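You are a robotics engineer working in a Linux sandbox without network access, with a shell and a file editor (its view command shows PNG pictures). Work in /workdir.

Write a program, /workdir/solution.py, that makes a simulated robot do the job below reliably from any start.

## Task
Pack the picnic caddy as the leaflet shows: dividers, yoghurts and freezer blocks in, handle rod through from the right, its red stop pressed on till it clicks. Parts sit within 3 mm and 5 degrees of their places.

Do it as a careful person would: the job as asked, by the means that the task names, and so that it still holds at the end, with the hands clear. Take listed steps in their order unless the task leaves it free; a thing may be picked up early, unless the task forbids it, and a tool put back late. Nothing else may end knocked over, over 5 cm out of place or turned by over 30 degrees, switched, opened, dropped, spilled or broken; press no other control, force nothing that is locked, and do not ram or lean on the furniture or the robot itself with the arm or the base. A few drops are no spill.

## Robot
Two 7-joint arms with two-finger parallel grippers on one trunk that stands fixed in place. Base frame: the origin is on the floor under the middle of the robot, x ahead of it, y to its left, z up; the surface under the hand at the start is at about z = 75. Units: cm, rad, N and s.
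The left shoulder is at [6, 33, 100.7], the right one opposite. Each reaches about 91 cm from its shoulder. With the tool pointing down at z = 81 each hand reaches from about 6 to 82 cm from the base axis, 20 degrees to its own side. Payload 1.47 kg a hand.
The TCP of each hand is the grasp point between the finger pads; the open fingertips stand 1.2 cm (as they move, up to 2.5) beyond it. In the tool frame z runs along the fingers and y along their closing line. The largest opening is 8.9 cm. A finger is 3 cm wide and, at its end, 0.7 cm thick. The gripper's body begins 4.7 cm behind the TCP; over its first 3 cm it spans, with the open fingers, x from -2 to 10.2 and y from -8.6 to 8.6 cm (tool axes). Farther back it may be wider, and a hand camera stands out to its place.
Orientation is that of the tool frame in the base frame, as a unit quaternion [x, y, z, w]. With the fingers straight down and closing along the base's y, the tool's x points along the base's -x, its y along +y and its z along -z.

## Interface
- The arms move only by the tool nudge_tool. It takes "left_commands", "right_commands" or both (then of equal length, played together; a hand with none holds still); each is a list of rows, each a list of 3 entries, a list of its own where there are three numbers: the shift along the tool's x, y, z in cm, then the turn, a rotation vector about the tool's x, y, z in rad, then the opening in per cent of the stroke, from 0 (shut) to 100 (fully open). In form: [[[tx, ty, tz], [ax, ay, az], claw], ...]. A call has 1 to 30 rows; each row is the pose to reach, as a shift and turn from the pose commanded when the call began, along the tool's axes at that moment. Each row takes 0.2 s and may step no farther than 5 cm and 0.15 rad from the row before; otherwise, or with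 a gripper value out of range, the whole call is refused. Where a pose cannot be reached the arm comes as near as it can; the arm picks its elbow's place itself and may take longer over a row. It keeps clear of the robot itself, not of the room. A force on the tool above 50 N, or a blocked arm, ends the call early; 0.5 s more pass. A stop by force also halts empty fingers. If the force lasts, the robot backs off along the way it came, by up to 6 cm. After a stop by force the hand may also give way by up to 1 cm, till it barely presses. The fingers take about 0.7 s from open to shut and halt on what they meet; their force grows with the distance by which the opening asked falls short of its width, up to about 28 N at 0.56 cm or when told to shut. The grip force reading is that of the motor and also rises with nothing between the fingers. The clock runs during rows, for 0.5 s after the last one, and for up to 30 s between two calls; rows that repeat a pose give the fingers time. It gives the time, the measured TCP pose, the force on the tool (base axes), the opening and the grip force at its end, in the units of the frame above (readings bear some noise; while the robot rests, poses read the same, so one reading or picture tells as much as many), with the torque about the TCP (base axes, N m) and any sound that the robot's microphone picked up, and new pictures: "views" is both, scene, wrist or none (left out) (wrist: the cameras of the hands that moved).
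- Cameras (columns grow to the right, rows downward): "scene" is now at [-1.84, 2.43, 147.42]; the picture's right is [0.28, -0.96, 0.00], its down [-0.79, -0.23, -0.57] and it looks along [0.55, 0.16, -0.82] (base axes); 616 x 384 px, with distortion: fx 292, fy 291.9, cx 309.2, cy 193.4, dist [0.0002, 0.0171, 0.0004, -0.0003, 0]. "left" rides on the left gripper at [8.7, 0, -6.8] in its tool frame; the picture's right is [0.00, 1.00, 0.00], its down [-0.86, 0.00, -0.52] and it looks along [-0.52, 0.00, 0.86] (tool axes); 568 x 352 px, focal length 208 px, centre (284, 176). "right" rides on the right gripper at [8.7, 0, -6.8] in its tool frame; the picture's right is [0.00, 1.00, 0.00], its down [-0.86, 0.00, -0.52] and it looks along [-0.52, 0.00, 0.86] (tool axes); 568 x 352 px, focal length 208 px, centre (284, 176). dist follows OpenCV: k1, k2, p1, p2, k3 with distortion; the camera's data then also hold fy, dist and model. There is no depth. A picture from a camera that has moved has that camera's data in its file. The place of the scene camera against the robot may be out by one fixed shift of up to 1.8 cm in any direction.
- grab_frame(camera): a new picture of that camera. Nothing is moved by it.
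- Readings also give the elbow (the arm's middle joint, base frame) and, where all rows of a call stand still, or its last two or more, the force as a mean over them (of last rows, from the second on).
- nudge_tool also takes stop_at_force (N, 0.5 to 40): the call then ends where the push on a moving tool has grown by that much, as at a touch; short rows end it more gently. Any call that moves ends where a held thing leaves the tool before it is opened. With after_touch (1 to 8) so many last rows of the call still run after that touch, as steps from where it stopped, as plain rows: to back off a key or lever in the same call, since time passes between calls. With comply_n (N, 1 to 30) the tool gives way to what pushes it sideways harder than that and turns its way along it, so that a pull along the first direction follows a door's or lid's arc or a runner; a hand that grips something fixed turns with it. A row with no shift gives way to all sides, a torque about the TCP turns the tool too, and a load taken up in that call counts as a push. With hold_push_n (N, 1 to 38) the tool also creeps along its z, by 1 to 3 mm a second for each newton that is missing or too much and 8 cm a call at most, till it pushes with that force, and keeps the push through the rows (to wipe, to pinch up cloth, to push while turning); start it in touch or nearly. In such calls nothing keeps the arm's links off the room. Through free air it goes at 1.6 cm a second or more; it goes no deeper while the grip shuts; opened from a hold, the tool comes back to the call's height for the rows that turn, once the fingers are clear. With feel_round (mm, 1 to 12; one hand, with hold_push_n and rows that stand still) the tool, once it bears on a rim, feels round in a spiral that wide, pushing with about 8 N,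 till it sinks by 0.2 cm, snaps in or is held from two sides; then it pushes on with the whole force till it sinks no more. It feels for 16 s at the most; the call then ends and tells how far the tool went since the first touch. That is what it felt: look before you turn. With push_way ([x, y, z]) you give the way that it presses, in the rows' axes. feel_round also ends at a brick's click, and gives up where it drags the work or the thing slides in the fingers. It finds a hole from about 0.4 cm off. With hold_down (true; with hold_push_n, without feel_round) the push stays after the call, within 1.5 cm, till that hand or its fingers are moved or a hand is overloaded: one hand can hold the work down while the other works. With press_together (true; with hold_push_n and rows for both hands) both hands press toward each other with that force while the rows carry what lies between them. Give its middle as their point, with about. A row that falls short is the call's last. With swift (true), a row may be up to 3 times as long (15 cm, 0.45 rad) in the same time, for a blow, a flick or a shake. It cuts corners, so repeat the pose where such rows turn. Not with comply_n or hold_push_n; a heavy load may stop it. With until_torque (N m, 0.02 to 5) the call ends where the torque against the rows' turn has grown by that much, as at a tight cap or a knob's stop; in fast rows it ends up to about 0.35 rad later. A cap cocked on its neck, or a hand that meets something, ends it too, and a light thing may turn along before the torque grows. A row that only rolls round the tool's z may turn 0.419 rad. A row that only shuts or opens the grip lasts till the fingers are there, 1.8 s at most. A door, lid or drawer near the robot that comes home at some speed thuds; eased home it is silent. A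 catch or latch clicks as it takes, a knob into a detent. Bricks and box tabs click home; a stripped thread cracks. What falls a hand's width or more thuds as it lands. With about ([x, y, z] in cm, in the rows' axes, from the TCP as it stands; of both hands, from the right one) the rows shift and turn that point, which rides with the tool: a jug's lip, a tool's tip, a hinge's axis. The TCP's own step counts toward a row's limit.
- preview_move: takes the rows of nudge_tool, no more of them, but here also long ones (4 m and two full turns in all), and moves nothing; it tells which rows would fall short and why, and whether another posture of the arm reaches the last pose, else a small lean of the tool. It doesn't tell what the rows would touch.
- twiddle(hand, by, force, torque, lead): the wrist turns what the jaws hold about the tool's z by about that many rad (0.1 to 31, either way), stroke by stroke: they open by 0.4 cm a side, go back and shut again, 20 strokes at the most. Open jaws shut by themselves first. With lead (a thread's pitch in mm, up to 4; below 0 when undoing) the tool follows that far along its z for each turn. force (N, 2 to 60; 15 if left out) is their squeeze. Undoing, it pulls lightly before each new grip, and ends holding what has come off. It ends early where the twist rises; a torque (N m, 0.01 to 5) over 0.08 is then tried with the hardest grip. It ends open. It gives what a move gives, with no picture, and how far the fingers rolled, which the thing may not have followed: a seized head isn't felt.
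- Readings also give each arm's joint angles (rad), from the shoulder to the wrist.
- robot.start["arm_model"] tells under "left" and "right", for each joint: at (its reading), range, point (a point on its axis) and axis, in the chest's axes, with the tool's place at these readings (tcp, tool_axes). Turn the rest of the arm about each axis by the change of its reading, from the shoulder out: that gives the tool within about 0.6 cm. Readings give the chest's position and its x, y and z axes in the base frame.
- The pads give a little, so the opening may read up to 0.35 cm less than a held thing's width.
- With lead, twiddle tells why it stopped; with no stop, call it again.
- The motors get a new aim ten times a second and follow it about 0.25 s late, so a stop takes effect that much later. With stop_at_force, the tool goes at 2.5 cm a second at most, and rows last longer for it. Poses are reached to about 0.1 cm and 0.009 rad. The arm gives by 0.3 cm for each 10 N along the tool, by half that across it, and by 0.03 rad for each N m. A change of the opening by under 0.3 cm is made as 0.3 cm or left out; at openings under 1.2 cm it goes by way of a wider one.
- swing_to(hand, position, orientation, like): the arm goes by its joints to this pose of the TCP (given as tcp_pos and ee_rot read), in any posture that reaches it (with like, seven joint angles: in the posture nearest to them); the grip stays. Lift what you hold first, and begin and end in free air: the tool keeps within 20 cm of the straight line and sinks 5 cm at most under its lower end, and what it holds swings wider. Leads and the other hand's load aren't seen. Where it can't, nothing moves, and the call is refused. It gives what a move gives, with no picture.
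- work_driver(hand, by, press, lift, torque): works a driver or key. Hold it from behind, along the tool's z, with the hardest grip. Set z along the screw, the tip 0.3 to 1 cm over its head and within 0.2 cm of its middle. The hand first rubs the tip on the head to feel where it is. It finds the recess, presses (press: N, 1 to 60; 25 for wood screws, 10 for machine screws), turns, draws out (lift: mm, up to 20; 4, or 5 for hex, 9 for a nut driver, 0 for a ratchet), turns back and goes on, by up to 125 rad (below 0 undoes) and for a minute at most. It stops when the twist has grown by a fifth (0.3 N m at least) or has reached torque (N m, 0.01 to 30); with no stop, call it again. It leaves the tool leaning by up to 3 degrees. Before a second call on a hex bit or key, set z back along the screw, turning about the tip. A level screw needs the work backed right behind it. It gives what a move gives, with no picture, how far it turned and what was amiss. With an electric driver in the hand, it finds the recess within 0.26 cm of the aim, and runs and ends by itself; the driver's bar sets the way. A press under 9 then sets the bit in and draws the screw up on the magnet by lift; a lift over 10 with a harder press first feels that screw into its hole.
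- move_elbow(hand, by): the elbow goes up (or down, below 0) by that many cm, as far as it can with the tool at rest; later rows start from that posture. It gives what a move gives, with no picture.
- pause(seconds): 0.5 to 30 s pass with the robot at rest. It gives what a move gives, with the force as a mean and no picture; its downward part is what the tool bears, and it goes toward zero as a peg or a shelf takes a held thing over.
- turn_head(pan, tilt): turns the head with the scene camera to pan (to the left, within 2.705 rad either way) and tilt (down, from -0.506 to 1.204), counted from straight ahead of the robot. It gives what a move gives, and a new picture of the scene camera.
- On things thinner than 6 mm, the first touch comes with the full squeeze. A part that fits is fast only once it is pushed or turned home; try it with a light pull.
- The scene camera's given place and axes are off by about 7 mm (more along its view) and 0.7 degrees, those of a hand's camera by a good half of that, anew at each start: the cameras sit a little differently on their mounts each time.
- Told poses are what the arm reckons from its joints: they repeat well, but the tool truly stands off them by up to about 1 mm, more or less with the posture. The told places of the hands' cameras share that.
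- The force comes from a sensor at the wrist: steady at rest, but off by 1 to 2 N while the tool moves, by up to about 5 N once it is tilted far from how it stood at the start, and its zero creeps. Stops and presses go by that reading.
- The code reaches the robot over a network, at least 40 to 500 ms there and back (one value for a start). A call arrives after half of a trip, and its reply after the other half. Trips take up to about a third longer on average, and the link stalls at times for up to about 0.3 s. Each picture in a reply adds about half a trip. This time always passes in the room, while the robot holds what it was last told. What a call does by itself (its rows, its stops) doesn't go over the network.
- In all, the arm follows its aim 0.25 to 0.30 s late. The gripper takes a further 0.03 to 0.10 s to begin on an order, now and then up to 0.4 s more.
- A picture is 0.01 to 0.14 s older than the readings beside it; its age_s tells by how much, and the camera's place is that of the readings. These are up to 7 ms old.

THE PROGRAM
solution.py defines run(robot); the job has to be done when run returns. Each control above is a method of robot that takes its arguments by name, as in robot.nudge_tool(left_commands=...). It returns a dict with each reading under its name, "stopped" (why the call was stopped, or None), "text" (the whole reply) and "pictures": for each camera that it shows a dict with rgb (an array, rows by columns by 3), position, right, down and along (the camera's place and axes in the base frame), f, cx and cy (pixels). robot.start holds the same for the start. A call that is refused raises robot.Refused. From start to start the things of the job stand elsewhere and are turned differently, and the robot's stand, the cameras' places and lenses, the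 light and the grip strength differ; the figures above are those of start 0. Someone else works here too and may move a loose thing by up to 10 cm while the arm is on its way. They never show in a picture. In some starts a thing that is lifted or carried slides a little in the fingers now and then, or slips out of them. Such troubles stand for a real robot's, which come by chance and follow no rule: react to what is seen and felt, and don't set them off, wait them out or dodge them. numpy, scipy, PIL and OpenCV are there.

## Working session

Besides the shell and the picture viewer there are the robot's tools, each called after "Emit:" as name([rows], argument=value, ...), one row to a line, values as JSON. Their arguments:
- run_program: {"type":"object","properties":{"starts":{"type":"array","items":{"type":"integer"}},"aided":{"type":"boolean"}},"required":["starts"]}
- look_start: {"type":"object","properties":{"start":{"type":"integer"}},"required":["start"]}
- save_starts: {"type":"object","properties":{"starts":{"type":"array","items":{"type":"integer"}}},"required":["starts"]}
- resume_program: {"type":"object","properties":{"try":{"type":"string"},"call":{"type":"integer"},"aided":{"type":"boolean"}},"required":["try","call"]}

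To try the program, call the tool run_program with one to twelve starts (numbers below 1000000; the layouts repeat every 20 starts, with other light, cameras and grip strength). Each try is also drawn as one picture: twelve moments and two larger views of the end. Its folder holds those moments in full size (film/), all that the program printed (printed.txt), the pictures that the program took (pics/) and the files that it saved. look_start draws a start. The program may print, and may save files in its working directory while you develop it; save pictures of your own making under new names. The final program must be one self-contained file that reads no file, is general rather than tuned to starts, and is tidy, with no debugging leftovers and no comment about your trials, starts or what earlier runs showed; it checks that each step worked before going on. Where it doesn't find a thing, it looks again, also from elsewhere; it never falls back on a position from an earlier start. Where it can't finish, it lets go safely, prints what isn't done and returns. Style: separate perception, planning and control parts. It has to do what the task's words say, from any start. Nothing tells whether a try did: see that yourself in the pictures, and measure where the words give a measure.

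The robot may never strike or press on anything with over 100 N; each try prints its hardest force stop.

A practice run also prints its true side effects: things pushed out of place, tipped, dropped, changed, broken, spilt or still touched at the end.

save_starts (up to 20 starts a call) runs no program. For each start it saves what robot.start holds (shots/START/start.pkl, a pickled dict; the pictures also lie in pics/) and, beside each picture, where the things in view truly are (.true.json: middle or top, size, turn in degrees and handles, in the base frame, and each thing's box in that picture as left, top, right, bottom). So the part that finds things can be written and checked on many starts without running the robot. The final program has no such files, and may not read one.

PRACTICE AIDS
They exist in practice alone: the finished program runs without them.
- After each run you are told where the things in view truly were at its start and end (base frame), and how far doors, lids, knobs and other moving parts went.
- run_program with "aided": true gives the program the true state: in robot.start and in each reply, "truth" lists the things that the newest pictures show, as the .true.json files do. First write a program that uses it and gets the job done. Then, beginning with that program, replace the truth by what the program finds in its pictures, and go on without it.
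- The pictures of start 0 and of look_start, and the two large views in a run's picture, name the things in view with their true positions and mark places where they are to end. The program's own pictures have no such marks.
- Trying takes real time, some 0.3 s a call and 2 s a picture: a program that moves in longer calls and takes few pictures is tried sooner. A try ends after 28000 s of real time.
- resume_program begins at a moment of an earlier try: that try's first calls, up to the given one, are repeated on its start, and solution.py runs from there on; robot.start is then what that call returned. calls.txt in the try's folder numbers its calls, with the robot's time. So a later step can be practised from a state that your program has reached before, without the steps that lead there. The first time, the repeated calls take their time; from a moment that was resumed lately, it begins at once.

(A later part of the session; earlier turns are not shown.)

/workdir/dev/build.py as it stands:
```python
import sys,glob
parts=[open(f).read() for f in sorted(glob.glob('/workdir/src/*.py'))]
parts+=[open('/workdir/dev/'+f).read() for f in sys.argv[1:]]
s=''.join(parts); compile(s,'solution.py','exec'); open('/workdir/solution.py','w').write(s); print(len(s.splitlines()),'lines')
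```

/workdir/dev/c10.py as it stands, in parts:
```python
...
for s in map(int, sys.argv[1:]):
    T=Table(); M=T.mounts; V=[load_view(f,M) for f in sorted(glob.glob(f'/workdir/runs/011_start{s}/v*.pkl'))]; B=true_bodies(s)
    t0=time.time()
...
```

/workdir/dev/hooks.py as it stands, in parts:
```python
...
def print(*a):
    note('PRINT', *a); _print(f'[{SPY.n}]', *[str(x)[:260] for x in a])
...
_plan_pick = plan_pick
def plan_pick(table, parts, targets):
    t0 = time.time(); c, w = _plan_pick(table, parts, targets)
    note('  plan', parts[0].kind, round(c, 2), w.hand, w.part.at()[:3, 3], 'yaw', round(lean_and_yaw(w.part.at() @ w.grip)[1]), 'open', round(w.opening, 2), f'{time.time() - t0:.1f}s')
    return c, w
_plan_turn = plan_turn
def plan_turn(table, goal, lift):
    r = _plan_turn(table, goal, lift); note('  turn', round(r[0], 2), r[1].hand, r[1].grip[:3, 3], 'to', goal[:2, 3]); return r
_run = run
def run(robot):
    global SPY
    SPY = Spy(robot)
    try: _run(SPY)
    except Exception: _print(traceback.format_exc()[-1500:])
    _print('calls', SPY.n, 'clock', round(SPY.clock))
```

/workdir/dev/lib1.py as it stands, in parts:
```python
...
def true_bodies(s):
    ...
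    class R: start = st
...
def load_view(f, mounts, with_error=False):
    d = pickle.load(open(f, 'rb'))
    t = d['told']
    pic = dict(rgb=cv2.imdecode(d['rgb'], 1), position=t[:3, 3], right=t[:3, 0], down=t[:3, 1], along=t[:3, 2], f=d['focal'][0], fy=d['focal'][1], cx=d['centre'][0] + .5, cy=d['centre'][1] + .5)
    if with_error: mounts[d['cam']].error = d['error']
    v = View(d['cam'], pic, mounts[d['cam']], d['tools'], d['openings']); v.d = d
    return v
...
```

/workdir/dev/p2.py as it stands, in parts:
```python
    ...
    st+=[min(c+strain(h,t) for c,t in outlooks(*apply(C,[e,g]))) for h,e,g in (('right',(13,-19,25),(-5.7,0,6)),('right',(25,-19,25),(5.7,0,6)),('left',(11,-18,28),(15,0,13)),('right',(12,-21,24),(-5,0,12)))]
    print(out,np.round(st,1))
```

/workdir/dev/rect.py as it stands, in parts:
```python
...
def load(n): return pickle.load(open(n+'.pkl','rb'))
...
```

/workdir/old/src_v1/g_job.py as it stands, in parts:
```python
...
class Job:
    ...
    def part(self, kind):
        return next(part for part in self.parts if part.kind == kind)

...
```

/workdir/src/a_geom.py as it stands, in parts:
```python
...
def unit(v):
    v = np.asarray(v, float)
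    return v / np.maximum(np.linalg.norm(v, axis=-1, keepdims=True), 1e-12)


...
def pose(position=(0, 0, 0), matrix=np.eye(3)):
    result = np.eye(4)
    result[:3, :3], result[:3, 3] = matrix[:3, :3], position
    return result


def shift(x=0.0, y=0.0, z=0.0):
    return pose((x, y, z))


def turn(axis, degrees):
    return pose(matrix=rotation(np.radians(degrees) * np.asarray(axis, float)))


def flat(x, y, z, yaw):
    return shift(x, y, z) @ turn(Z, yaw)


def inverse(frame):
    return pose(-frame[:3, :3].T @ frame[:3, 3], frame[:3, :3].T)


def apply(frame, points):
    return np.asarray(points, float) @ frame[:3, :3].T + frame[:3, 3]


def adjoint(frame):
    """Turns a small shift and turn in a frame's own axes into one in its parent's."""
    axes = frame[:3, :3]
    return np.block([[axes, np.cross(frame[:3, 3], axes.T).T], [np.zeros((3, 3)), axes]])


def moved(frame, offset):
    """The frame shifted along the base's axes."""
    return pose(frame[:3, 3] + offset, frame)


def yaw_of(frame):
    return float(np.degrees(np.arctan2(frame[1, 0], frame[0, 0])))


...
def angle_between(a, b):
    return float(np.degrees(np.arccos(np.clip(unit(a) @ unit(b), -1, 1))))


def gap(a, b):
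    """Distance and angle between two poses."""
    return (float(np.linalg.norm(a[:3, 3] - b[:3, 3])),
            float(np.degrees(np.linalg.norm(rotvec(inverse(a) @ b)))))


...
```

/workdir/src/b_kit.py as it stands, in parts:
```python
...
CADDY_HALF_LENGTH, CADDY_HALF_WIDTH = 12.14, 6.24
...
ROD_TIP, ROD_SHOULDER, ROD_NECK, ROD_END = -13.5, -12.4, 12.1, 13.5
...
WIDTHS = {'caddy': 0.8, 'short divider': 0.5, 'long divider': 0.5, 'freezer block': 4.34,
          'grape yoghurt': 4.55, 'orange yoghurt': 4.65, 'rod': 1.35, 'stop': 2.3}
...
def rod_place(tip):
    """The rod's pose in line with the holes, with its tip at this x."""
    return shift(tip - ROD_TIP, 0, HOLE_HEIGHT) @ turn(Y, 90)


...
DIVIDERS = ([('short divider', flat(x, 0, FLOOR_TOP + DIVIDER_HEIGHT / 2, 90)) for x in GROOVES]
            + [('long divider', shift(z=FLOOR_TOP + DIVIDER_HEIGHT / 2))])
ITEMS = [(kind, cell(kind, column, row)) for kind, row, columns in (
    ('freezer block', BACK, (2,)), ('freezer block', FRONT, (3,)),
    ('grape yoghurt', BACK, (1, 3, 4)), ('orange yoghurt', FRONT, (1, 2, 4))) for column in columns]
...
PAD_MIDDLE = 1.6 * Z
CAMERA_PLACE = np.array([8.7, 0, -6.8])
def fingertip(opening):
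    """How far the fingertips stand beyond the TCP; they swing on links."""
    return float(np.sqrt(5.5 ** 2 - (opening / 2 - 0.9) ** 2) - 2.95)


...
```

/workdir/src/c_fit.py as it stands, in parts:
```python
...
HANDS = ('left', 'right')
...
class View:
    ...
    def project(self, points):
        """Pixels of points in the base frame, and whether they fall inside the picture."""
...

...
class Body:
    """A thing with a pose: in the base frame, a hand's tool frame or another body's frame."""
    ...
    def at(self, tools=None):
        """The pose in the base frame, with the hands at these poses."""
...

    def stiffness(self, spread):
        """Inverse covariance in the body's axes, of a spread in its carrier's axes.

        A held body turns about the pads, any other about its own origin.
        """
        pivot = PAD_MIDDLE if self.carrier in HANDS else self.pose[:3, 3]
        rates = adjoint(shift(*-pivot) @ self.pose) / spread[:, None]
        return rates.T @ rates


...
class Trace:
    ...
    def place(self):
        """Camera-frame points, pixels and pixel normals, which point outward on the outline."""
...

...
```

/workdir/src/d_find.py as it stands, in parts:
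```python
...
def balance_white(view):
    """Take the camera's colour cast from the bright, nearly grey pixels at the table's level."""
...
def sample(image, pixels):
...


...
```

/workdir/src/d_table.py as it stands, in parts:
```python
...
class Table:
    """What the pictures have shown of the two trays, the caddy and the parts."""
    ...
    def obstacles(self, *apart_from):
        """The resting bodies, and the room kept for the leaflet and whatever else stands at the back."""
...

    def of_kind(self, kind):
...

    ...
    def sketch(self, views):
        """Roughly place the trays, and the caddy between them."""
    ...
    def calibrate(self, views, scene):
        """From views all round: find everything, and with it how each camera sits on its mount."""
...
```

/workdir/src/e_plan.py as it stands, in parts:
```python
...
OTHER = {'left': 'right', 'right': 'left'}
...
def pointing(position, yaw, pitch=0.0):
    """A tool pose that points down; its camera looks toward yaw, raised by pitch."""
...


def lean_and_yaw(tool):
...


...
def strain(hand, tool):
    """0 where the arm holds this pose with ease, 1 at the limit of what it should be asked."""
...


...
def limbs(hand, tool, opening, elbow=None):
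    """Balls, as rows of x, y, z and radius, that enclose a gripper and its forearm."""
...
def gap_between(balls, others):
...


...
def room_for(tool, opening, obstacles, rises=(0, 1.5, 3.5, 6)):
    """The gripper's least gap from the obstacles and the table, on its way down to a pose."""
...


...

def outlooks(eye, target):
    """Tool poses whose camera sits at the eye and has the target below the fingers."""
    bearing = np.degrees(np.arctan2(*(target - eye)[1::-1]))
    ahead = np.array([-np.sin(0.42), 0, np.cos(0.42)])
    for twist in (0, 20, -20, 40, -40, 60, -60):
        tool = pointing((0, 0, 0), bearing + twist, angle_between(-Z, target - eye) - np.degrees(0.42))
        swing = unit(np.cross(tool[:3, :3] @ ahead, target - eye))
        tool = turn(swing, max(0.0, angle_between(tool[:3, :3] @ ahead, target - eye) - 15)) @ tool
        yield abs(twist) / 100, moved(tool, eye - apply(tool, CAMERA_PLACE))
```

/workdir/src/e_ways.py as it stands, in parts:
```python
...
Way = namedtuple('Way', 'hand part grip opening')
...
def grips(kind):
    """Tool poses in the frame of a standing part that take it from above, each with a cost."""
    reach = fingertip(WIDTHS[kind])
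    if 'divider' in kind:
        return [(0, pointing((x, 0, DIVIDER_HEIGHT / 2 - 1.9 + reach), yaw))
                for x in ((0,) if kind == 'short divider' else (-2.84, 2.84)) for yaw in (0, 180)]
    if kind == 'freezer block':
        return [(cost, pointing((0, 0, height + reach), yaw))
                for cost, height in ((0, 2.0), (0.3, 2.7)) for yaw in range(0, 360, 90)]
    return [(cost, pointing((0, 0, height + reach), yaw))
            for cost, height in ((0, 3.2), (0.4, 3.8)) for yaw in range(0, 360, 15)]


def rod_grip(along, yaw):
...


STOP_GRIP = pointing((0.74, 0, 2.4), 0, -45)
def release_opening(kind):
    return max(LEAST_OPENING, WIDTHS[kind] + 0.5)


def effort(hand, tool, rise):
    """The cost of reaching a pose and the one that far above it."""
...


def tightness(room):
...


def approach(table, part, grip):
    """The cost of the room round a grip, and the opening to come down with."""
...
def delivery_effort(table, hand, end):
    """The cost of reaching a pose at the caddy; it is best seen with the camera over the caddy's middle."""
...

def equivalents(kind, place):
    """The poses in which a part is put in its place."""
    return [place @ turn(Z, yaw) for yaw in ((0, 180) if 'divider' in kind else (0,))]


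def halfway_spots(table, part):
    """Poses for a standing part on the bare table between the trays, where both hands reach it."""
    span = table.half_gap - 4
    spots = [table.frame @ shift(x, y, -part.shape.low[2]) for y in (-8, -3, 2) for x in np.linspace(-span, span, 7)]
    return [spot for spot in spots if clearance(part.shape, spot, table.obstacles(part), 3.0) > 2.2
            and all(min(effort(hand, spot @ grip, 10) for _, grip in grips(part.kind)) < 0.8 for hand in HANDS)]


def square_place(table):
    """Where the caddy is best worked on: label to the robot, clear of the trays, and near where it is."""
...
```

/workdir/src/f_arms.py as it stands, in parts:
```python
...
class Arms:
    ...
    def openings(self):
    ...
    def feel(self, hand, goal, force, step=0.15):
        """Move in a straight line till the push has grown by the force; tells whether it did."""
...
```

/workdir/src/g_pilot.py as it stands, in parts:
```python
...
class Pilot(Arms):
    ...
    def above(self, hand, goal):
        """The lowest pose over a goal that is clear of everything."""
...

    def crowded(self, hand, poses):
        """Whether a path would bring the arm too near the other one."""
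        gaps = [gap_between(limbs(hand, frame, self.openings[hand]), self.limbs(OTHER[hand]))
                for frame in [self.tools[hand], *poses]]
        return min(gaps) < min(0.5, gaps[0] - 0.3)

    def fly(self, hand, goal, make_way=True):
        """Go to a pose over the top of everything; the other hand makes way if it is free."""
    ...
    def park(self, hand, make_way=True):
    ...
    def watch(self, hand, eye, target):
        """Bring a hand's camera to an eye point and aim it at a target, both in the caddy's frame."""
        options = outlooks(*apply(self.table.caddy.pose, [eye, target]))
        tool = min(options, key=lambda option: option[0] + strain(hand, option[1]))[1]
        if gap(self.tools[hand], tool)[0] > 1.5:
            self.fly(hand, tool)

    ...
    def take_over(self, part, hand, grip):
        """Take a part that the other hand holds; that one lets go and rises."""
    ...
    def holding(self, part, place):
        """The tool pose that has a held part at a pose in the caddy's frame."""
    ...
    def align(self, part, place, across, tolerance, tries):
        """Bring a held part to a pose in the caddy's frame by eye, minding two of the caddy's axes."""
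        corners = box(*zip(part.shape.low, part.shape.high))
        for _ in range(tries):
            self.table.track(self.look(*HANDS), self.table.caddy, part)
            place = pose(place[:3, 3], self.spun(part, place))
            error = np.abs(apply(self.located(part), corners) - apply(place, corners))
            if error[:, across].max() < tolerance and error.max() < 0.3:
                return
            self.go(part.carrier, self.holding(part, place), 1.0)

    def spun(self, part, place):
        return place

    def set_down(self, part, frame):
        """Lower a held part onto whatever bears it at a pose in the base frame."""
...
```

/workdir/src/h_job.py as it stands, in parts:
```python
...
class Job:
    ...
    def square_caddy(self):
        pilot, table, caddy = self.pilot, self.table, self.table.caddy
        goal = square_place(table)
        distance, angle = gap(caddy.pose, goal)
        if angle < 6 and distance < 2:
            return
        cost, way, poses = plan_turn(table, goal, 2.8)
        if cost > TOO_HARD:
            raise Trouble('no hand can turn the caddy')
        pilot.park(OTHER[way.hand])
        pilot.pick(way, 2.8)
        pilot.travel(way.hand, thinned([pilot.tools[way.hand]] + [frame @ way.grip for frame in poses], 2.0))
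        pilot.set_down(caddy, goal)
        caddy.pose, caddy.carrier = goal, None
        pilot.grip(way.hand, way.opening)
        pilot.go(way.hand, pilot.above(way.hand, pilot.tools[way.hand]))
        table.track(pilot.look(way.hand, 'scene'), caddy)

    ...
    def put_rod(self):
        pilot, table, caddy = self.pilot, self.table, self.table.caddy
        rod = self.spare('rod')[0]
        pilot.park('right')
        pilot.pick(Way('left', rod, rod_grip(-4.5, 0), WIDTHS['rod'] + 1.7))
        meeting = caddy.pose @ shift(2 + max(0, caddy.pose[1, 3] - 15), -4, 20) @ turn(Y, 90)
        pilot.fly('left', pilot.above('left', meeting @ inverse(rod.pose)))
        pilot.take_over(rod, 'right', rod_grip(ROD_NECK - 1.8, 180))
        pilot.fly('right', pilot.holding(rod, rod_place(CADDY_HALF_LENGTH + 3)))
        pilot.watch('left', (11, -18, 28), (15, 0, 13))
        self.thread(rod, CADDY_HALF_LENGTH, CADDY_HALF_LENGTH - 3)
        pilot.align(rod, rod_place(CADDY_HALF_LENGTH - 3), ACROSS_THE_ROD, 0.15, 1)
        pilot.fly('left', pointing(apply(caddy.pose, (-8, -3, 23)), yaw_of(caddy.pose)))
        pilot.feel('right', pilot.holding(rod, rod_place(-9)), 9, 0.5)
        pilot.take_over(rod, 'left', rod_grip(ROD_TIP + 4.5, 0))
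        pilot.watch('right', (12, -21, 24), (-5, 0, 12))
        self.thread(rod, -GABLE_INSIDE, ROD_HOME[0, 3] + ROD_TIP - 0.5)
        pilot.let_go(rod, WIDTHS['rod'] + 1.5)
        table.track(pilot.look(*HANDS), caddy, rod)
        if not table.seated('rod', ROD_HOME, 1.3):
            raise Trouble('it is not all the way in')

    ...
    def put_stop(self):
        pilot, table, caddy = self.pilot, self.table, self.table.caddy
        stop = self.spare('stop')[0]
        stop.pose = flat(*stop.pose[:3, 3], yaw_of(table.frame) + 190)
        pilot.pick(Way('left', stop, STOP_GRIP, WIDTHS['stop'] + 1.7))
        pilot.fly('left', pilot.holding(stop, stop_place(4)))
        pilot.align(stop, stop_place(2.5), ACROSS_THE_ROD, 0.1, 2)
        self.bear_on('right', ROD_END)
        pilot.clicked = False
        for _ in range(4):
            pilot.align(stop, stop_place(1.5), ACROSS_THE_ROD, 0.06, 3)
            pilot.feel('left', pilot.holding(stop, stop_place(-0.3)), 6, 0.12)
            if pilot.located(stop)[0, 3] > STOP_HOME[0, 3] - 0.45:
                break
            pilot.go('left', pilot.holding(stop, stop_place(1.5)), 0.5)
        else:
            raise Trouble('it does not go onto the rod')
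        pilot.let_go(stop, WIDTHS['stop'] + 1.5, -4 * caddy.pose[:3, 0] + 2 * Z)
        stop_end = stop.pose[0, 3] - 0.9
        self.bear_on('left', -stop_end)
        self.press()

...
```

```bash
cd /workdir && cat > dev/p3.py <<'EOF'
exec(open('/workdir/dev/lib1.py').read())
T=Table(); B=true_bodies(14); T.trays=B[:2]; T.caddy=[b for b in B if b.kind=='caddy'][0]
T.parts=[Body(k,p,T.caddy) for k,p in DIVIDERS+ITEMS[:5]]
k,p=ITEMS[5]
for c,g in grips(k):
    y=round(lean_and_yaw(g)[1])
    if y%45==0 or abs(y)>150:
        t=T.caddy.pose@p@g
        print(c,y,[(b.kind[:6],round(r,2)) for b in T.obstacles() for r in [room_for(t,release_opening(k),[b])] if r<0.7])
EOF
python dev/p3.py; grep -a "choose\| at\|held" runs/008_start14/printed.txt | cut -c1-140
```

```text
0 0 [('caddy', 0.07), ('grape ', -0.45)]
0 45 [('caddy', -1.23), ('grape ', 0.27)]
0 90 [('caddy', -0.28)]
0 135 [('caddy', -0.16), ('grape ', 0.27)]
0 165 [('grape ', -0.37)]
0 180 [('caddy', 0.67), ('grape ', -0.45)]
0 -165 [('caddy', 0.06), ('grape ', -0.37)]
0 -135 [('caddy', -1.23), ('grape ', 0.27)]
0 -90 [('caddy', -0.28)]
0 -45 [('caddy', -0.16), ('grape ', 0.27)]
0.4 0 [('caddy', 0.66), ('grape ', -0.02)]
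0.4 45 [('caddy', -1.23), ('grape ', 0.27)]
0.4 90 [('caddy', -0.28)]
0.4 135 [('caddy', 0.07), ('grape ', 0.27)]
0.4 165 [('grape ', -0.08)]
0.4 180 [('caddy', 0.67), ('grape ', -0.02)]
0.4 -165 [('caddy', 0.37), ('grape ', -0.08)]
0.4 -135 [('caddy', -1.23), ('grape ', 0.27)]
0.4 -90 [('caddy', -0.28)]
0.4 -45 [('caddy', 0.07), ('grape ', 0.27)]
choose freezer block right 0.0 0.93 [ 37.5 -35.5  80.2] 178 180
 held 4.41 27.5 (array([-0.21, -0.09, -1.35]), array([ 0.  , -0.02, -0.02]))
  at [ 0.   -0.16 -0.02] [0.26 0.01 1.19] 0.8727272727272727
choose freezer block right 0.39 1.5 [ 28.3 -35.2  80.2] -92 -90
 held 4.41 28.2 (array([-0.19,  0.18, -1.52]), array([-0.04,  0.  , -0.02]))
  at [ 0.19 -0.01  0.1 ] [-0.09  0.26 -0.06] 0.8727272727272727
choose grape yoghurt left 0.0 0.67 [ 38.2 -12.7  80.3] 88 90
 held 4.49 3.6 (array([-0.1 ,  0.22, -1.3 ]), array([-0.03,  0.  ,  0.01]))
  at [ 0.46 -0.01  0.14] [ 0.13  0.02 -0.49] 0.8518518518518519
choose grape yoghurt right 0.0 0.25 [ 38.  -20.3  80.3] -92 -90
 held 4.49 3.7 (array([-0.11,  0.09, -0.96]), array([-0.03,  0.  , -0.02]))
  at [-0.18 -0.04  0.03] [-0.19  0.32  0.04] 0.9056603773584906
choose grape yoghurt right 0.0 0.67 [ 37.7 -27.9  80.3] -92 -90
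 held 4.49 2.3 (array([-0.06,  0.18, -1.02]), array([-0.06,  0.01, -0.01]))
  at [ 0.01 -0.02  0.03] [ 0.02  0.1  -0.04] 0.7547169811320755
choose orange yoghurt left 0.0 -0.16 [ 29.  -12.4  80.3] 43 45
 held 4.64 16.7 (array([-0.33,  0.54, -1.3 ]), array([-0.11, -0.06,  0.01]))
  at [ 0.38 -0.14  1.1 ] [ 0.4  -0.25  0.04] 0.8103448275862069
choose orange yoghurt left 0.0 0.05 [ 28.8 -20.   80.3] 88 90
 held 4.64 17.1 (array([-0.43,  0.65, -1.33]), array([-0.11, -0.07,  0.01]))
  at [ 0.34 -0.16  0.31] [ 0.16 -0.3   0.17] 0.9811320754716981
choose orange yoghurt left 0.18 -0.16 [ 28.5 -27.6  80.3] 133 136
 held 4.64 16.5 (array([-0.1 ,  0.51, -1.21]), array([-0.08, -0.02,  0.01]))
  at [0.06 0.09 0.52] [-0.06  0.39 -0.02] 0.7941176470588235
   ! 194 nudge_tool {} stopped in row 20 (right hand): the force on the tool passed its limit at 60 N (the readings are from after the stop)
<run_path>.Trouble: the left hand fell short by 11.3 cm (stopped in row 20 (right hand): the force on the tool passed its limit at 60 N (the
```

```bash
cd /workdir && cat > dev/p3.py <<'EOF'
exec(open('/workdir/dev/lib1.py').read())
T=Table(); B=true_bodies(14); T.trays=B[:2]; T.caddy=[b for b in B if b.kind=='caddy'][0]
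T.parts=[Body(k,p,T.caddy) for k,p in DIVIDERS+ITEMS[:5]]
k,p=ITEMS[5]; R=[]
O=[T.caddy]+T.parts[4:7]
for h in (3.2,3.5,3.8):
  for y in range(120,165,5):
    for x in (-0.7,0,0.7):
      for pitch in (0,-10,10):
        g=pointing((0,0,h+0.5),y,pitch)@shift(x,0,-fingertip(4.65)+0.5)
        R.append((round(room_for(T.caddy.pose@p@g,5.05,O),2),h,y,x,pitch))
for h in (3.2,3.5,3.8):
  for pt in (0,-10,10): print(sorted([r for r in R if r[1]==h and r[4]==pt])[::-1][:4])
EOF
python dev/p3.py
```

```text
[(0.49, 3.2, 145, 0.7, 0), (0.48, 3.2, 140, 0.7, 0), (0.32, 3.2, 135, 0.7, 0), (0.27, 3.2, 150, 0.7, 0)]
[(0.43, 3.2, 140, 0.7, -10), (0.29, 3.2, 135, 0.7, -10), (0.26, 3.2, 150, 0.7, -10), (0.26, 3.2, 145, 0.7, -10)]
[(0.49, 3.2, 140, 0.7, 10), (0.42, 3.2, 145, 0.7, 10), (0.3, 3.2, 135, 0.7, 10), (0.27, 3.2, 150, 0.7, 10)]
[(0.54, 3.5, 140, 0.7, 0), (0.49, 3.5, 145, 0.7, 0), (0.4, 3.5, 135, 0.7, 0), (0.29, 3.5, 130, 0.7, 0)]
[(0.48, 3.5, 140, 0.7, -10), (0.47, 3.5, 135, 0.7, -10), (0.32, 3.5, 145, 0.7, -10), (0.26, 3.5, 150, 0.7, -10)]
[(0.53, 3.5, 140, 0.7, 10), (0.37, 3.5, 145, 0.7, 10), (0.36, 3.5, 135, 0.7, 10), (0.32, 3.5, 150, 0.7, 10)]
[(0.65, 3.8, 140, 0.7, 0), (0.49, 3.8, 145, 0.7, 0), (0.47, 3.8, 135, 0.7, 0), (0.29, 3.8, 130, 0.7, 0)]
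[(0.54, 3.8, 140, 0.7, -10), (0.47, 3.8, 135, 0.7, -10), (0.37, 3.8, 145, 0.7, -10), (0.35, 3.8, 130, 0.7, -10)]
[(0.69, 3.8, 140, 0.7, 10), (0.47, 3.8, 135, 0.7, 10), (0.42, 3.8, 145, 0.7, 10), (0.34, 3.8, 150, 0.7, 10)]
```

```bash
cd /workdir && python - <<'EOF'
import pickle,numpy as np
st=pickle.load(open('shots/14/start.pkl','rb'))
m=st['arm_model']['right']
print(type(m), m.keys() if isinstance(m,dict) else '')
for j in m['joints']: print(j)
EOF
grep -a "move_elbow" runs/009_start14/log.txt | head -3; awk '{print}' runs/009_start14/log.txt | sed -n 1,12p | cut -c1-200
```

```text
<class 'dict'> dict_keys(['at', 'range', 'point', 'axis', 'slides', 'tcp', 'tool_axes'])
77 move_elbow 631.0 {'hand': 'left', 'by': 9.056303862404448} ('L', [30.86, 30.7, 82.21], [0.6, 37.21, 129.68], -2.426, 4.06, [-0.2, 0.7, 0.0])
1 nudge_tool 500.7 {} ('L', [40.01, 8.98, 98.98], [5.51, 32.89, 130.5], 0.942, 5.07, [-0.2, 0.6, 0.1])
3 nudge_tool 502.5 {} ('L', [40.0, 8.97, 98.98], [5.51, 32.89, 130.5], 0.942, 3.0, [-0.3, 0.5, 0.0])
4 nudge_tool 506.2 {} ('L', [25.38, 41.56, 81.97], [-10.19, 30.62, 125.61], 1.384, 3.0, [-0.1, 0.6, 0.1])
6 nudge_tool 507.5 {} ('L', [25.48, 41.49, 80.9], [-8.8, 30.99, 126.4], 1.381, 3.0, [-0.4, 0.6, 0.2])
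7 nudge_tool 509.4 {'stop_at_force': 8} ('L', [25.42, 41.53, 78.33], [-4.91, 31.98, 128.4], 1.37, 3.0, [0.0, 0.9, 0.4])
8 nudge_tool 510.6 {} ('L', [25.45, 41.54, 78.31], [-4.91, 31.98, 128.4], 1.37, 1.36, [-0.3, 0.8, 0.4])
9 nudge_tool 512.3 {} ('L', [25.43, 41.55, 80.78], [-8.6, 31.0, 126.61], 1.365, 1.36, [-0.1, 0.6, -0.3])
10 nudge_tool 515.8 {} ('L', [36.01, 9.54, 96.23], [1.4, 32.48, 130.12], 2.14, 1.36, [-0.1, 0.8, -0.2])
11 nudge_tool 517.2 {} ('R', [40.11, -31.85, 104.1], [-2.39, -34.1, 129.2], -1.023, 3.28, [-0.1, 0.3, 0.0])
12 nudge_tool 520.8 {} ('R', [37.76, -15.87, 101.17], [-2.3, -30.09, 129.18], 0.806, 3.28, [0.1, 0.3, 0.0])
13 nudge_tool 523.6 {} ('R', [36.14, -5.31, 99.3], [0.01, -27.2, 129.3], 2.047, 3.28, [0.0, 0.4, 0.1])
16 nudge_tool 525.2 {} ('R', [36.14, -5.22, 98.35], [0.0, -27.29, 129.29], 2.035, 3.28, [0.1, 0.5, 0.2])Traceback (most recent call last):
  File "<stdin>", line 5, in <module>
KeyError: 'joints'
```

```bash
cd /workdir && python - <<'EOF'
import pickle,numpy as np
st=pickle.load(open('shots/14/start.pkl','rb'))
m=st['arm_model']['right']
print(m['at'],m['range'])
P=np.array(m['point']);A=np.array(m['axis'])
from scipy.spatial.transform import Rotation as R
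S=P[1]; 
for q in (2.4,2.6,2.8,2.9,m['range'][3][1]):
    w=P[3]+R.from_rotvec(A[3]*(q-m['at'][3])).apply(P[5]-P[3]); print(q,np.linalg.norm(w-P[1]))
print(P)
EOF
```

```text
[1.35054, -0.65118, -0.74787, 2.06717, -0.42464, 1.58266, -2.43002] [[-3.05433, 3.05433], [-2.02458, 2.05949], [-3.05433, 3.05433], [-0.05236, 3.15905], [-3.05433, 3.05433], [-1.65806, 3.10669], [-3.05433, 3.05433]]
2.4 35.336871710077205
2.6 29.80530004198368
2.8 24.0231789227897
2.9 21.068244642498993
3.15905 13.393681440786892
[[  6.   -33.     0.  ]
 [  6.   -33.     0.  ]
 [  2.12 -50.33  23.3 ]
 [  6.27 -48.13  25.64]
 [ 34.27 -28.29  33.11]
 [ 34.27 -28.29  33.11]
 [ 40.04 -23.34  23.41]]
```

```bash
cd /workdir && cat > dev/q1.py <<'EOF'
exec(open('/workdir/dev/lib1.py').read())
s=7; T=Table(); V=[load_view(f,T.mounts) for f in sorted(glob.glob(f'/workdir/runs/011_start{s}/v*.pkl'))]
for v in V[:3]: balance_white(v)
T.sketch(V[:3]); T.calibrate(V[3:11],V[11])
rod=T.of_kind('rod')[0]; F=T.trays[0].pose; print(inverse(F)@rod.pose, (inverse(F)@T.of_kind('stop')[0].pose)[:3,3])
xs,ys=np.meshgrid(np.arange(-16,16,1/30),np.arange(11,-12,-1/30))
ims=[]
for v in V[7:11]:
    P=apply(F,np.stack([xs,ys,np.full_like(xs,1.5)],-1)); px,ins=v.project(P); im=sample(v.rgb,px)*ins[...,None]
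    for x in range(-14,15,2): cv2.putText(im,str(x),(int((x+16)*30)-8,685),0,0.45,(255,0,0))
    ims.append(im)
cv2.imwrite('m0.png',cv2.resize(np.vstack([np.hstack(ims[:2]),np.hstack(ims[2:])])[...,::-1],None,fx=.7,fy=.7,interpolation=cv2.INTER_AREA))
EOF
python dev/q1.py
```

```text
[[-0.   -0.01  1.    0.44]
 [-0.21  0.98  0.01 -7.12]
 [-0.98 -0.21 -0.    1.98]
 [ 0.    0.    0.    1.  ]] [ 7.77 -2.11  1.28]
```

View /workdir/m0.png

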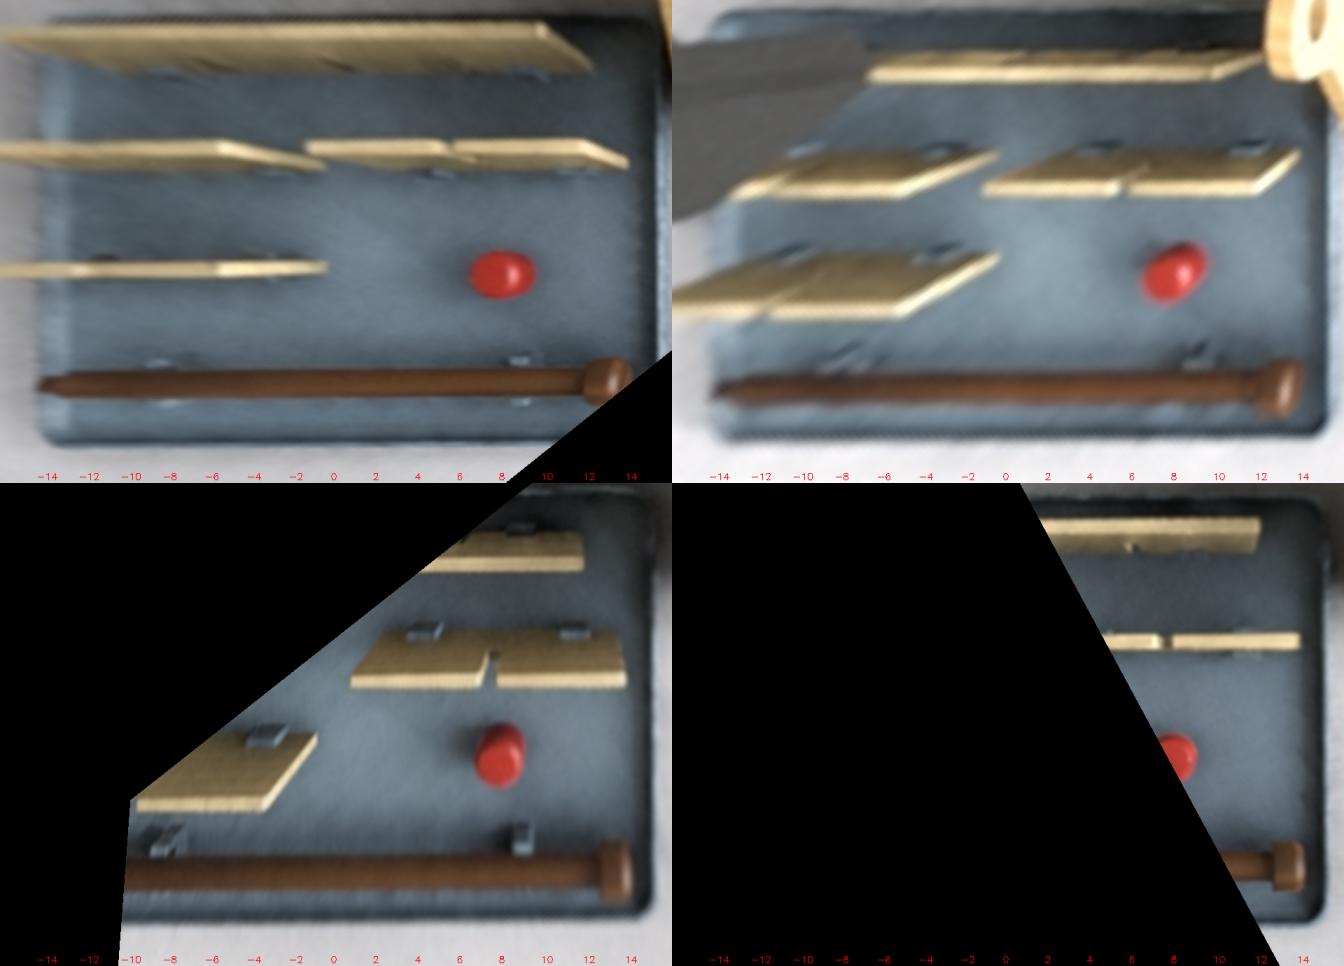

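```bash
cd /workdir && python - <<'EOF'
def sub(f, a, b, n=1):
    s=open(f).read(); assert s.count(a)>=1, (f,a); open(f,'w').write(s.replace(a,b) if n==0 else s.replace(a,b,n))
sub('src/c_fit.py','''        A held body turns about the pads, any other about its own origin.
        """
        pivot = PAD_MIDDLE if self.carrier in HANDS else self.pose[:3, 3]
        rates = adjoint(shift(*-pivot) @ self.pose) / spread[:, None]
        return rates.T @ rates
''','''        A held body turns about the pads, any other about its own origin. A round one keeps its spin.
        """
        pivot = PAD_MIDDLE if self.carrier in HANDS else self.pose[:3, 3]
        rates = adjoint(shift(*-pivot) @ self.pose) / spread[:, None]
        return rates.T @ rates + np.diag([0, 0, 0, 0, 0, 1e7 * bool(self.shape.profile)])
''')
f='src/e_ways.py'
sub(f,'''    return [(cost, pointing((0, 0, height + reach), yaw))
            for cost, height in ((0, 3.2), (0.4, 3.8)) for yaw in range(0, 360, 15)]
''','''    return [(abs(offset) / 3, pointing((0, 0, 3.3 + reach), yaw) @ shift(offset))
            for offset in (0, -0.6, 0.6) for yaw in range(0, 360, 10)]
''')
sub(f,'WIDTHS[kind] + 0.5)','WIDTHS[kind] + 0.45)')
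s=open(f).read(); a=s.index('def plan_pick'); b=s.index('def equivalents')
s=s[:a]+'''def plan_pick(table, parts, targets):
    """The cost of the best way to take one of the parts to one of the target poses, and that way."""
    kind, options = parts[0].kind, []
    for hand in HANDS:
        for cost, grip in grips(kind):
            picks = sorted((effort(hand, part.at() @ grip, 10), index) for index, part in enumerate(parts))
            options += [(cost + delivery_effort(table, hand, target @ grip), picks, hand, grip, target) for target in targets]
    least, best = np.inf, None
    for cost, picks, hand, grip, target in sorted(options, key=lambda option: option[0] + option[1][0][0]):
        if cost + picks[0][0] >= least:
            break
        cost += tightness(room_for(target @ grip, release_opening(kind), table.obstacles(*parts)))
        for pick, index in picks:
            if cost + pick < least:
                more, opening = approach(table, parts[index], grip)
                if cost + pick + more < least:
                    least, best = cost + pick + more, Way(hand, parts[index], grip, opening)
    return least, best


def easiest(table, hand, part, options):
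    """The cost of the best of several grips on a part, and the way to take it so."""
    ways = []
    for grip in sorted(options, key=lambda grip: effort(hand, part.at() @ grip, 12))[:8]:
        cost, opening = approach(table, part, grip)
        ways.append((cost + effort(hand, part.at() @ grip, 12), Way(hand, part, grip, opening)))
    return min(ways, key=lambda way: way[0])


'''+s[b:]
s=s.replace("all(min(effort(hand, spot @ grip, 10) for _, grip in grips(part.kind)) < 0.8 for hand in HANDS)","all(any(effort(hand, spot @ grip, 10) < 0.5 for _, grip in grips(part.kind)[:36]) for hand in HANDS)")
s=s.replace('''def plan_turn''','''def stands_square(table):
    here = inverse(table.frame) @ table.caddy.pose
    return abs(yaw_of(here)) < 6 and here[1, 3] < 11.5 and abs(here[0, 3]) < table.half_gap - CADDY_HALF_LENGTH


def plan_turn''')
open(f,'w').write(s)
f='src/e_plan.py'
s=open(f).read(); a=s.index('def outlooks')
s=s[:a]+'''def outlooks(eye, target):
    """Tool poses, each with a cost, whose camera sits near the eye and has the target below the fingers."""
    ahead = np.array([-np.sin(0.42), 0, np.cos(0.42)])
    for swing in (0, 15, -15, 30, -30):
        sight = apply(turn(Z, swing), target - eye)
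        for twist in (0, 20, -20, 40, -40, 60, -60):
            tool = pointing((0, 0, 0), np.degrees(np.arctan2(sight[1], sight[0])) + twist,
                            angle_between(-Z, sight) - np.degrees(0.42))
            aim = tool[:3, :3] @ ahead
            tool = turn(unit(np.cross(aim, sight)), max(0.0, angle_between(aim, sight) - 15)) @ tool
            yield abs(twist) / 100 + abs(swing) / 60, moved(tool, target - sight - apply(tool, CAMERA_PLACE))
'''
open(f,'w').write(s)
f='src/g_pilot.py'
sub(f,'''        tool = min(options, key=lambda option: option[0] + strain(hand, option[1]))[1]
''','''        tool = min(options, key=lambda option: option[0] + effort(hand, option[1], 0) + self.nearness(hand, option[1]))[1]
''')
sub(f,'''    def crowded(''','''    def nearness(self, hand, tool):
        """The cost of a pose for how little room it leaves the other arm."""
        return max(0.0, 5 - gap_between(limbs(hand, tool, self.openings[hand]), self.limbs(OTHER[hand]))) / 3

    def crowded(''')
sub(f,'''            place = pose(place[:3, 3], self.spun(part, place))
''','')
sub(f,'''    def spun(self, part, place):
        return place

''','')
f='src/h_job.py'
sub(f,'''        goal = square_place(table)
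        distance, angle = gap(caddy.pose, goal)
        if angle < 6 and distance < 2:
            return
''','''        if stands_square(table):
            return
        goal = square_place(table)
''')
sub(f,'''        pilot.park('right')
        pilot.pick(Way('left', rod, rod_grip(-4.5, 0), WIDTHS['rod'] + 1.7))
        meeting = caddy.pose @ shift(2 + max(0, caddy.pose[1, 3] - 15), -4, 20) @ turn(Y, 90)
        pilot.fly('left', pilot.above('left', meeting @ inverse(rod.pose)))
        pilot.take_over(rod, 'right', rod_grip(ROD_NECK - 1.8, 180))
''','''        cost, way = easiest(table, 'right', rod, [rod_grip(5.5, 180)])
        if cost > 0.7:
            way = easiest(table, 'left', rod, [rod_grip(-4.5, 0)])[1]
        pilot.park(OTHER[way.hand])
        pilot.pick(way)
        if rod.carrier == 'left':
            meeting = caddy.pose @ shift(2 + max(0, caddy.pose[1, 3] - 15), -4, 20) @ turn(Y, 90)
            pilot.fly('left', pilot.above('left', meeting @ inverse(rod.pose)))
            pilot.take_over(rod, 'right', rod_grip(ROD_NECK - 1.8, 180))
''')
sub(f,'''        pilot.fly('left', pointing(apply(caddy.pose, (-8, -3, 23)), yaw_of(caddy.pose)))
        pilot.feel('right', pilot.holding(rod, rod_place(-9)), 9, 0.5)
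''','''        ahead = inverse(rod.pose)[2, 3] - ROD_TIP
        pilot.feel('right', pilot.holding(rod, rod_place(CADDY_HALF_LENGTH + 2.7 - ahead)), 9, 0.5)
''')
sub(f,'''        stop.pose = flat(*stop.pose[:3, 3], yaw_of(table.frame) + 190)
        pilot.pick(Way('left', stop, STOP_GRIP, WIDTHS['stop'] + 1.7))
''','''        way = easiest(table, 'left', stop, [turn(Z, yaw) @ STOP_GRIP for yaw in range(0, 360, 15)])[1]
        stop.pose = stop.pose @ way.grip @ inverse(STOP_GRIP)
        pilot.pick(way._replace(grip=STOP_GRIP))
''')
EOF
sed -i "s/    if a>6:/    if not stands_square(T):/" dev/p2.py; python - <<'EOF'
s=open('/workdir/dev/p2.py').read()
s=s.replace("print(out,np.round(st,1))","print(out,np.round(st[-4:],1),'rod',np.round([easiest(T,h,T.of_kind('rod')[0],[g])[0] for h,g in (('right',rod_grip(5.5,180)),('left',rod_grip(-4.5,0)))],1),'stop',round(easiest(T,'left',T.of_kind('stop')[0],[turn(Z, yaw) @ STOP_GRIP for yaw in range(0, 360, 15)])[0],1),round(time.time()-t0))")
open('/workdir/dev/p2.py','w').write(s)
EOF
(python dev/p2.py $(seq 0 9) & python dev/p2.py $(seq 10 19); wait) | sort -n;  python dev/build.py hooks.py
```

```text
0 a139 T0.4l [46. 18.] [1. 6.]: l0.6/0.43/5.7/140 l0.6/0.31/5.7/180 r1.3/0.08/5.7/30 [0.3 0.4 0.2 0.2] rod [7.8 0.3] stop 0.5 7
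1 a5 [46. 20.] [-1.  8.]: l0.6/0.43/5.7/140 l0.6/0.31/5.7/180 r1.3/0.08/5.7/30 [0.4 0.4 0.2 0.2] rod [7.6 0.3] stop 0.6 6
2 a2 [61. 10.] [-0.  7.]: R grape1.5 R grape1.8 l0.6/0.43/5.7/140 l1.6/0.31/5.7/180 r1.5/0.08/5.7/30 [0.4 0.2 0.2 0.4] rod [7.3 0.3] stop 0.2 8
3 a11 T0.0l [49. 18.] [-1.  5.]: l0.6/0.43/5.7/140 l0.6/0.31/5.7/180 r1.3/0.08/5.7/30 [0.4 0.4 0.2 0.2] rod [7.8 0.3] stop 0.5 6
4 a81 T0.2l [59. 20.] [4. 5.]: R R grape1.2 R l0.6/0.43/5.7/140 l0.6/0.31/5.7/180 l1.7/0.08/5.7/-150 [0.4 0.4 0.3 0.2] rod [9.8 0.3] stop 0.2 7
5 a5 [49.  0.] [ 0. 11.]: l0.6/0.43/5.7/140 r1.1/0.31/5.7/0 r1.6/0.08/5.7/30 [0.4 0.3 0.1 0.2] rod [1.2 1.1] stop 0.6 6
6 a4 T0.0l [52.  1.] [-1.  9.]: r0.7/0.43/5.7/-40 r0.7/0.31/5.7/180 r1.3/0.08/5.7/30 [0.4 0.2 0.1 0.4] rod [1.2 0.7] stop 0.5 6
7 a5 [60. 11.] [-0. 11.]: R R l0.6/0.43/5.7/140 l0.6/0.31/5.7/180 r1.3/0.08/5.7/30 [0.4 0.4 0.3 0.2] rod [6.8 0.3] stop 0.2 9
8 a124 T0.3l [45. 11.] [-2.  6.]: l0.6/0.43/5.7/140 l0.6/0.31/5.7/180 r1.5/0.08/5.7/30 [0.4 0.4 0.1 0.2] rod [6.1 0.8] stop 0.6 7
9 a4 [54. 20.] [-0. 10.]: freez1.0 l0.6/0.43/5.7/140 l0.6/0.31/5.7/180 l1.4/0.08/5.7/-150 [0.4 0.4 0.2 0.2] rod [7.9 0.3] stop 0.5 6
10 a132 T0.4l [50.  0.] [1. 6.]: r0.7/0.43/5.7/-40 r0.8/0.31/5.7/0 r1.3/0.08/5.7/30 [0.4 0.2 0.  0.3] rod [1.1 0.7] stop 0.5 6
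11 a9 T0.0l [48. 27.] [-3.  5.]: R l0.7/0.43/5.7/-40 l0.6/0.31/5.7/180 l1.4/0.08/5.7/-150 [0.3 0.4 0.3 0.2] rod [9.  0.3] stop 0.4 6
12 a12 T0.0l [52.  8.] [-2.  8.]: l0.6/0.43/5.7/140 r0.8/0.31/5.7/0 r1.3/0.08/5.7/30 [0.4 0.4 0.2 0.2] rod [6.  0.5] stop 0.5 6
13 a6 [53.  5.] [ 0. 10.]: l0.6/0.43/5.7/140 r0.8/0.31/5.7/0 r1.3/0.08/5.7/30 [0.4 0.4 0.2 0.2] rod [5.6 0.5] stop 0.5 6
14 a0 [40.  7.] [-0.  7.]: short1.2 l0.6/0.43/5.7/140 l0.6/0.31/5.7/180 l1.8/0.08/5.7/-150 [0.3 0.5 0.  0.2] rod [1.3 5.6] stop 0.8 7
15 a3 [59. 11.] [1. 5.]: R R l0.6/0.43/5.7/140 l1.3/0.31/5.7/180 r1.3/0.08/5.7/30 [0.4 0.4 0.2 0.2] rod [7.6 0.3] stop 0.2 7
16 a175 T0.6l [37. 15.] [-0.  5.]: l0.8/0.43/5.7/140 l0.6/0.31/5.7/180 l1.4/0.08/5.7/-150 [0.2 0.3 0.  0. ] rod [6.7 1. ] stop 0.8 8
17 a12 T0.0l [45.  6.] [1. 6.]: l0.6/0.43/5.7/140 l0.6/0.31/5.7/180 r1.5/0.08/5.7/30 [0.4 0.3 0.  0.2] rod [1.3 1.1] stop 0.7 7
18 a21 T0.1l [52. 15.] [1. 4.]: R l0.6/0.43/5.7/140 l0.6/0.31/5.7/180 r1.3/0.08/5.7/30 [0.4 0.4 0.2 0.2] rod [8.1 0.3] stop 0.2 6
19 a18 T0.1l [50.  5.] [-0.  7.]: l0.6/0.43/5.7/140 r0.8/0.31/5.7/0 r1.3/0.08/5.7/30 [0.4 0.2 0.1 0.2] rod [5.9 0.6] stop 0.5 6
1863 lines
```

```bash
cd /workdir && python - <<'EOF'
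def sub(f, a, b, n=1):
    s=open(f).read(); assert s.count(a)>=1, (f,a); open(f,'w').write(s.replace(a,b) if n==0 else s.replace(a,b,n))
sub('src/e_ways.py','''    return [(abs(offset) / 3, pointing((0, 0, 3.3 + reach), yaw) @ shift(offset))
            for offset in (0, -0.6, 0.6) for yaw in range(0, 360, 10)]
''','''    return [(cost + abs(offset) / 3, pointing((0, 0, height + reach), yaw) @ shift(offset))
            for cost, height in ((0, 3.3), (0.3, 3.8)) for offset in (0, -0.6, 0.6) for yaw in range(0, 360, 10)]
''')
sub('src/h_job.py','''        cost, way = easiest(table, 'right', rod, [rod_grip(5.5, 180)])
        if cost > 0.7:
            way = easiest(table, 'left', rod, [rod_grip(-4.5, 0)])[1]
''','''        way = min(easiest(table, 'right', rod, [rod_grip(5.5, 180)]), easiest(table, 'left', rod, [rod_grip(-4.5, 0)]),
                  key=lambda option: option[0] + 0.3 * (option[1].hand == 'left'))[1]
''')
EOF
(python dev/p2.py 0 2 4 & python dev/p2.py 14 16 5; wait) | sort -n;  python dev/build.py hooks.py
```

```text
0 a139 T0.4l [46. 18.] [1. 6.]: l0.6/0.43/5.7/140 l0.6/0.31/5.7/180 r1.3/0.08/5.7/30 [0.3 0.4 0.2 0.2] rod [7.8 0.3] stop 0.5 11
2 a2 [61. 10.] [-0.  7.]: R grape1.5 R grape1.8 l0.6/0.43/5.7/140 l1.6/0.31/5.7/180 r1.5/0.08/5.7/30 [0.4 0.2 0.2 0.4] rod [7.3 0.3] stop 0.2 13
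4 a81 T0.2l [59. 20.] [4. 5.]: R R grape1.2 R l0.6/0.43/5.7/140 l0.6/0.31/5.7/180 l1.7/0.08/5.7/-150 [0.4 0.4 0.3 0.2] rod [9.8 0.3] stop 0.2 12
5 a5 [49.  0.] [ 0. 11.]: l0.6/0.43/5.7/140 r1.1/0.31/5.7/0 r1.6/0.08/5.7/30 [0.4 0.3 0.1 0.2] rod [1.2 1.1] stop 0.6 10
14 a0 [40.  7.] [-0.  7.]: short1.2 l0.6/0.43/5.7/140 l0.6/0.31/5.7/180 l1.8/0.08/5.7/-150 [0.3 0.5 0.  0.2] rod [1.3 5.6] stop 0.8 12
16 a175 T0.6l [37. 15.] [-0.  5.]: l0.8/0.43/5.7/140 l0.6/0.31/5.7/180 l1.4/0.08/5.7/-150 [0.2 0.3 0.  0. ] rod [6.7 1. ] stop 0.8 12
1862 lines
```

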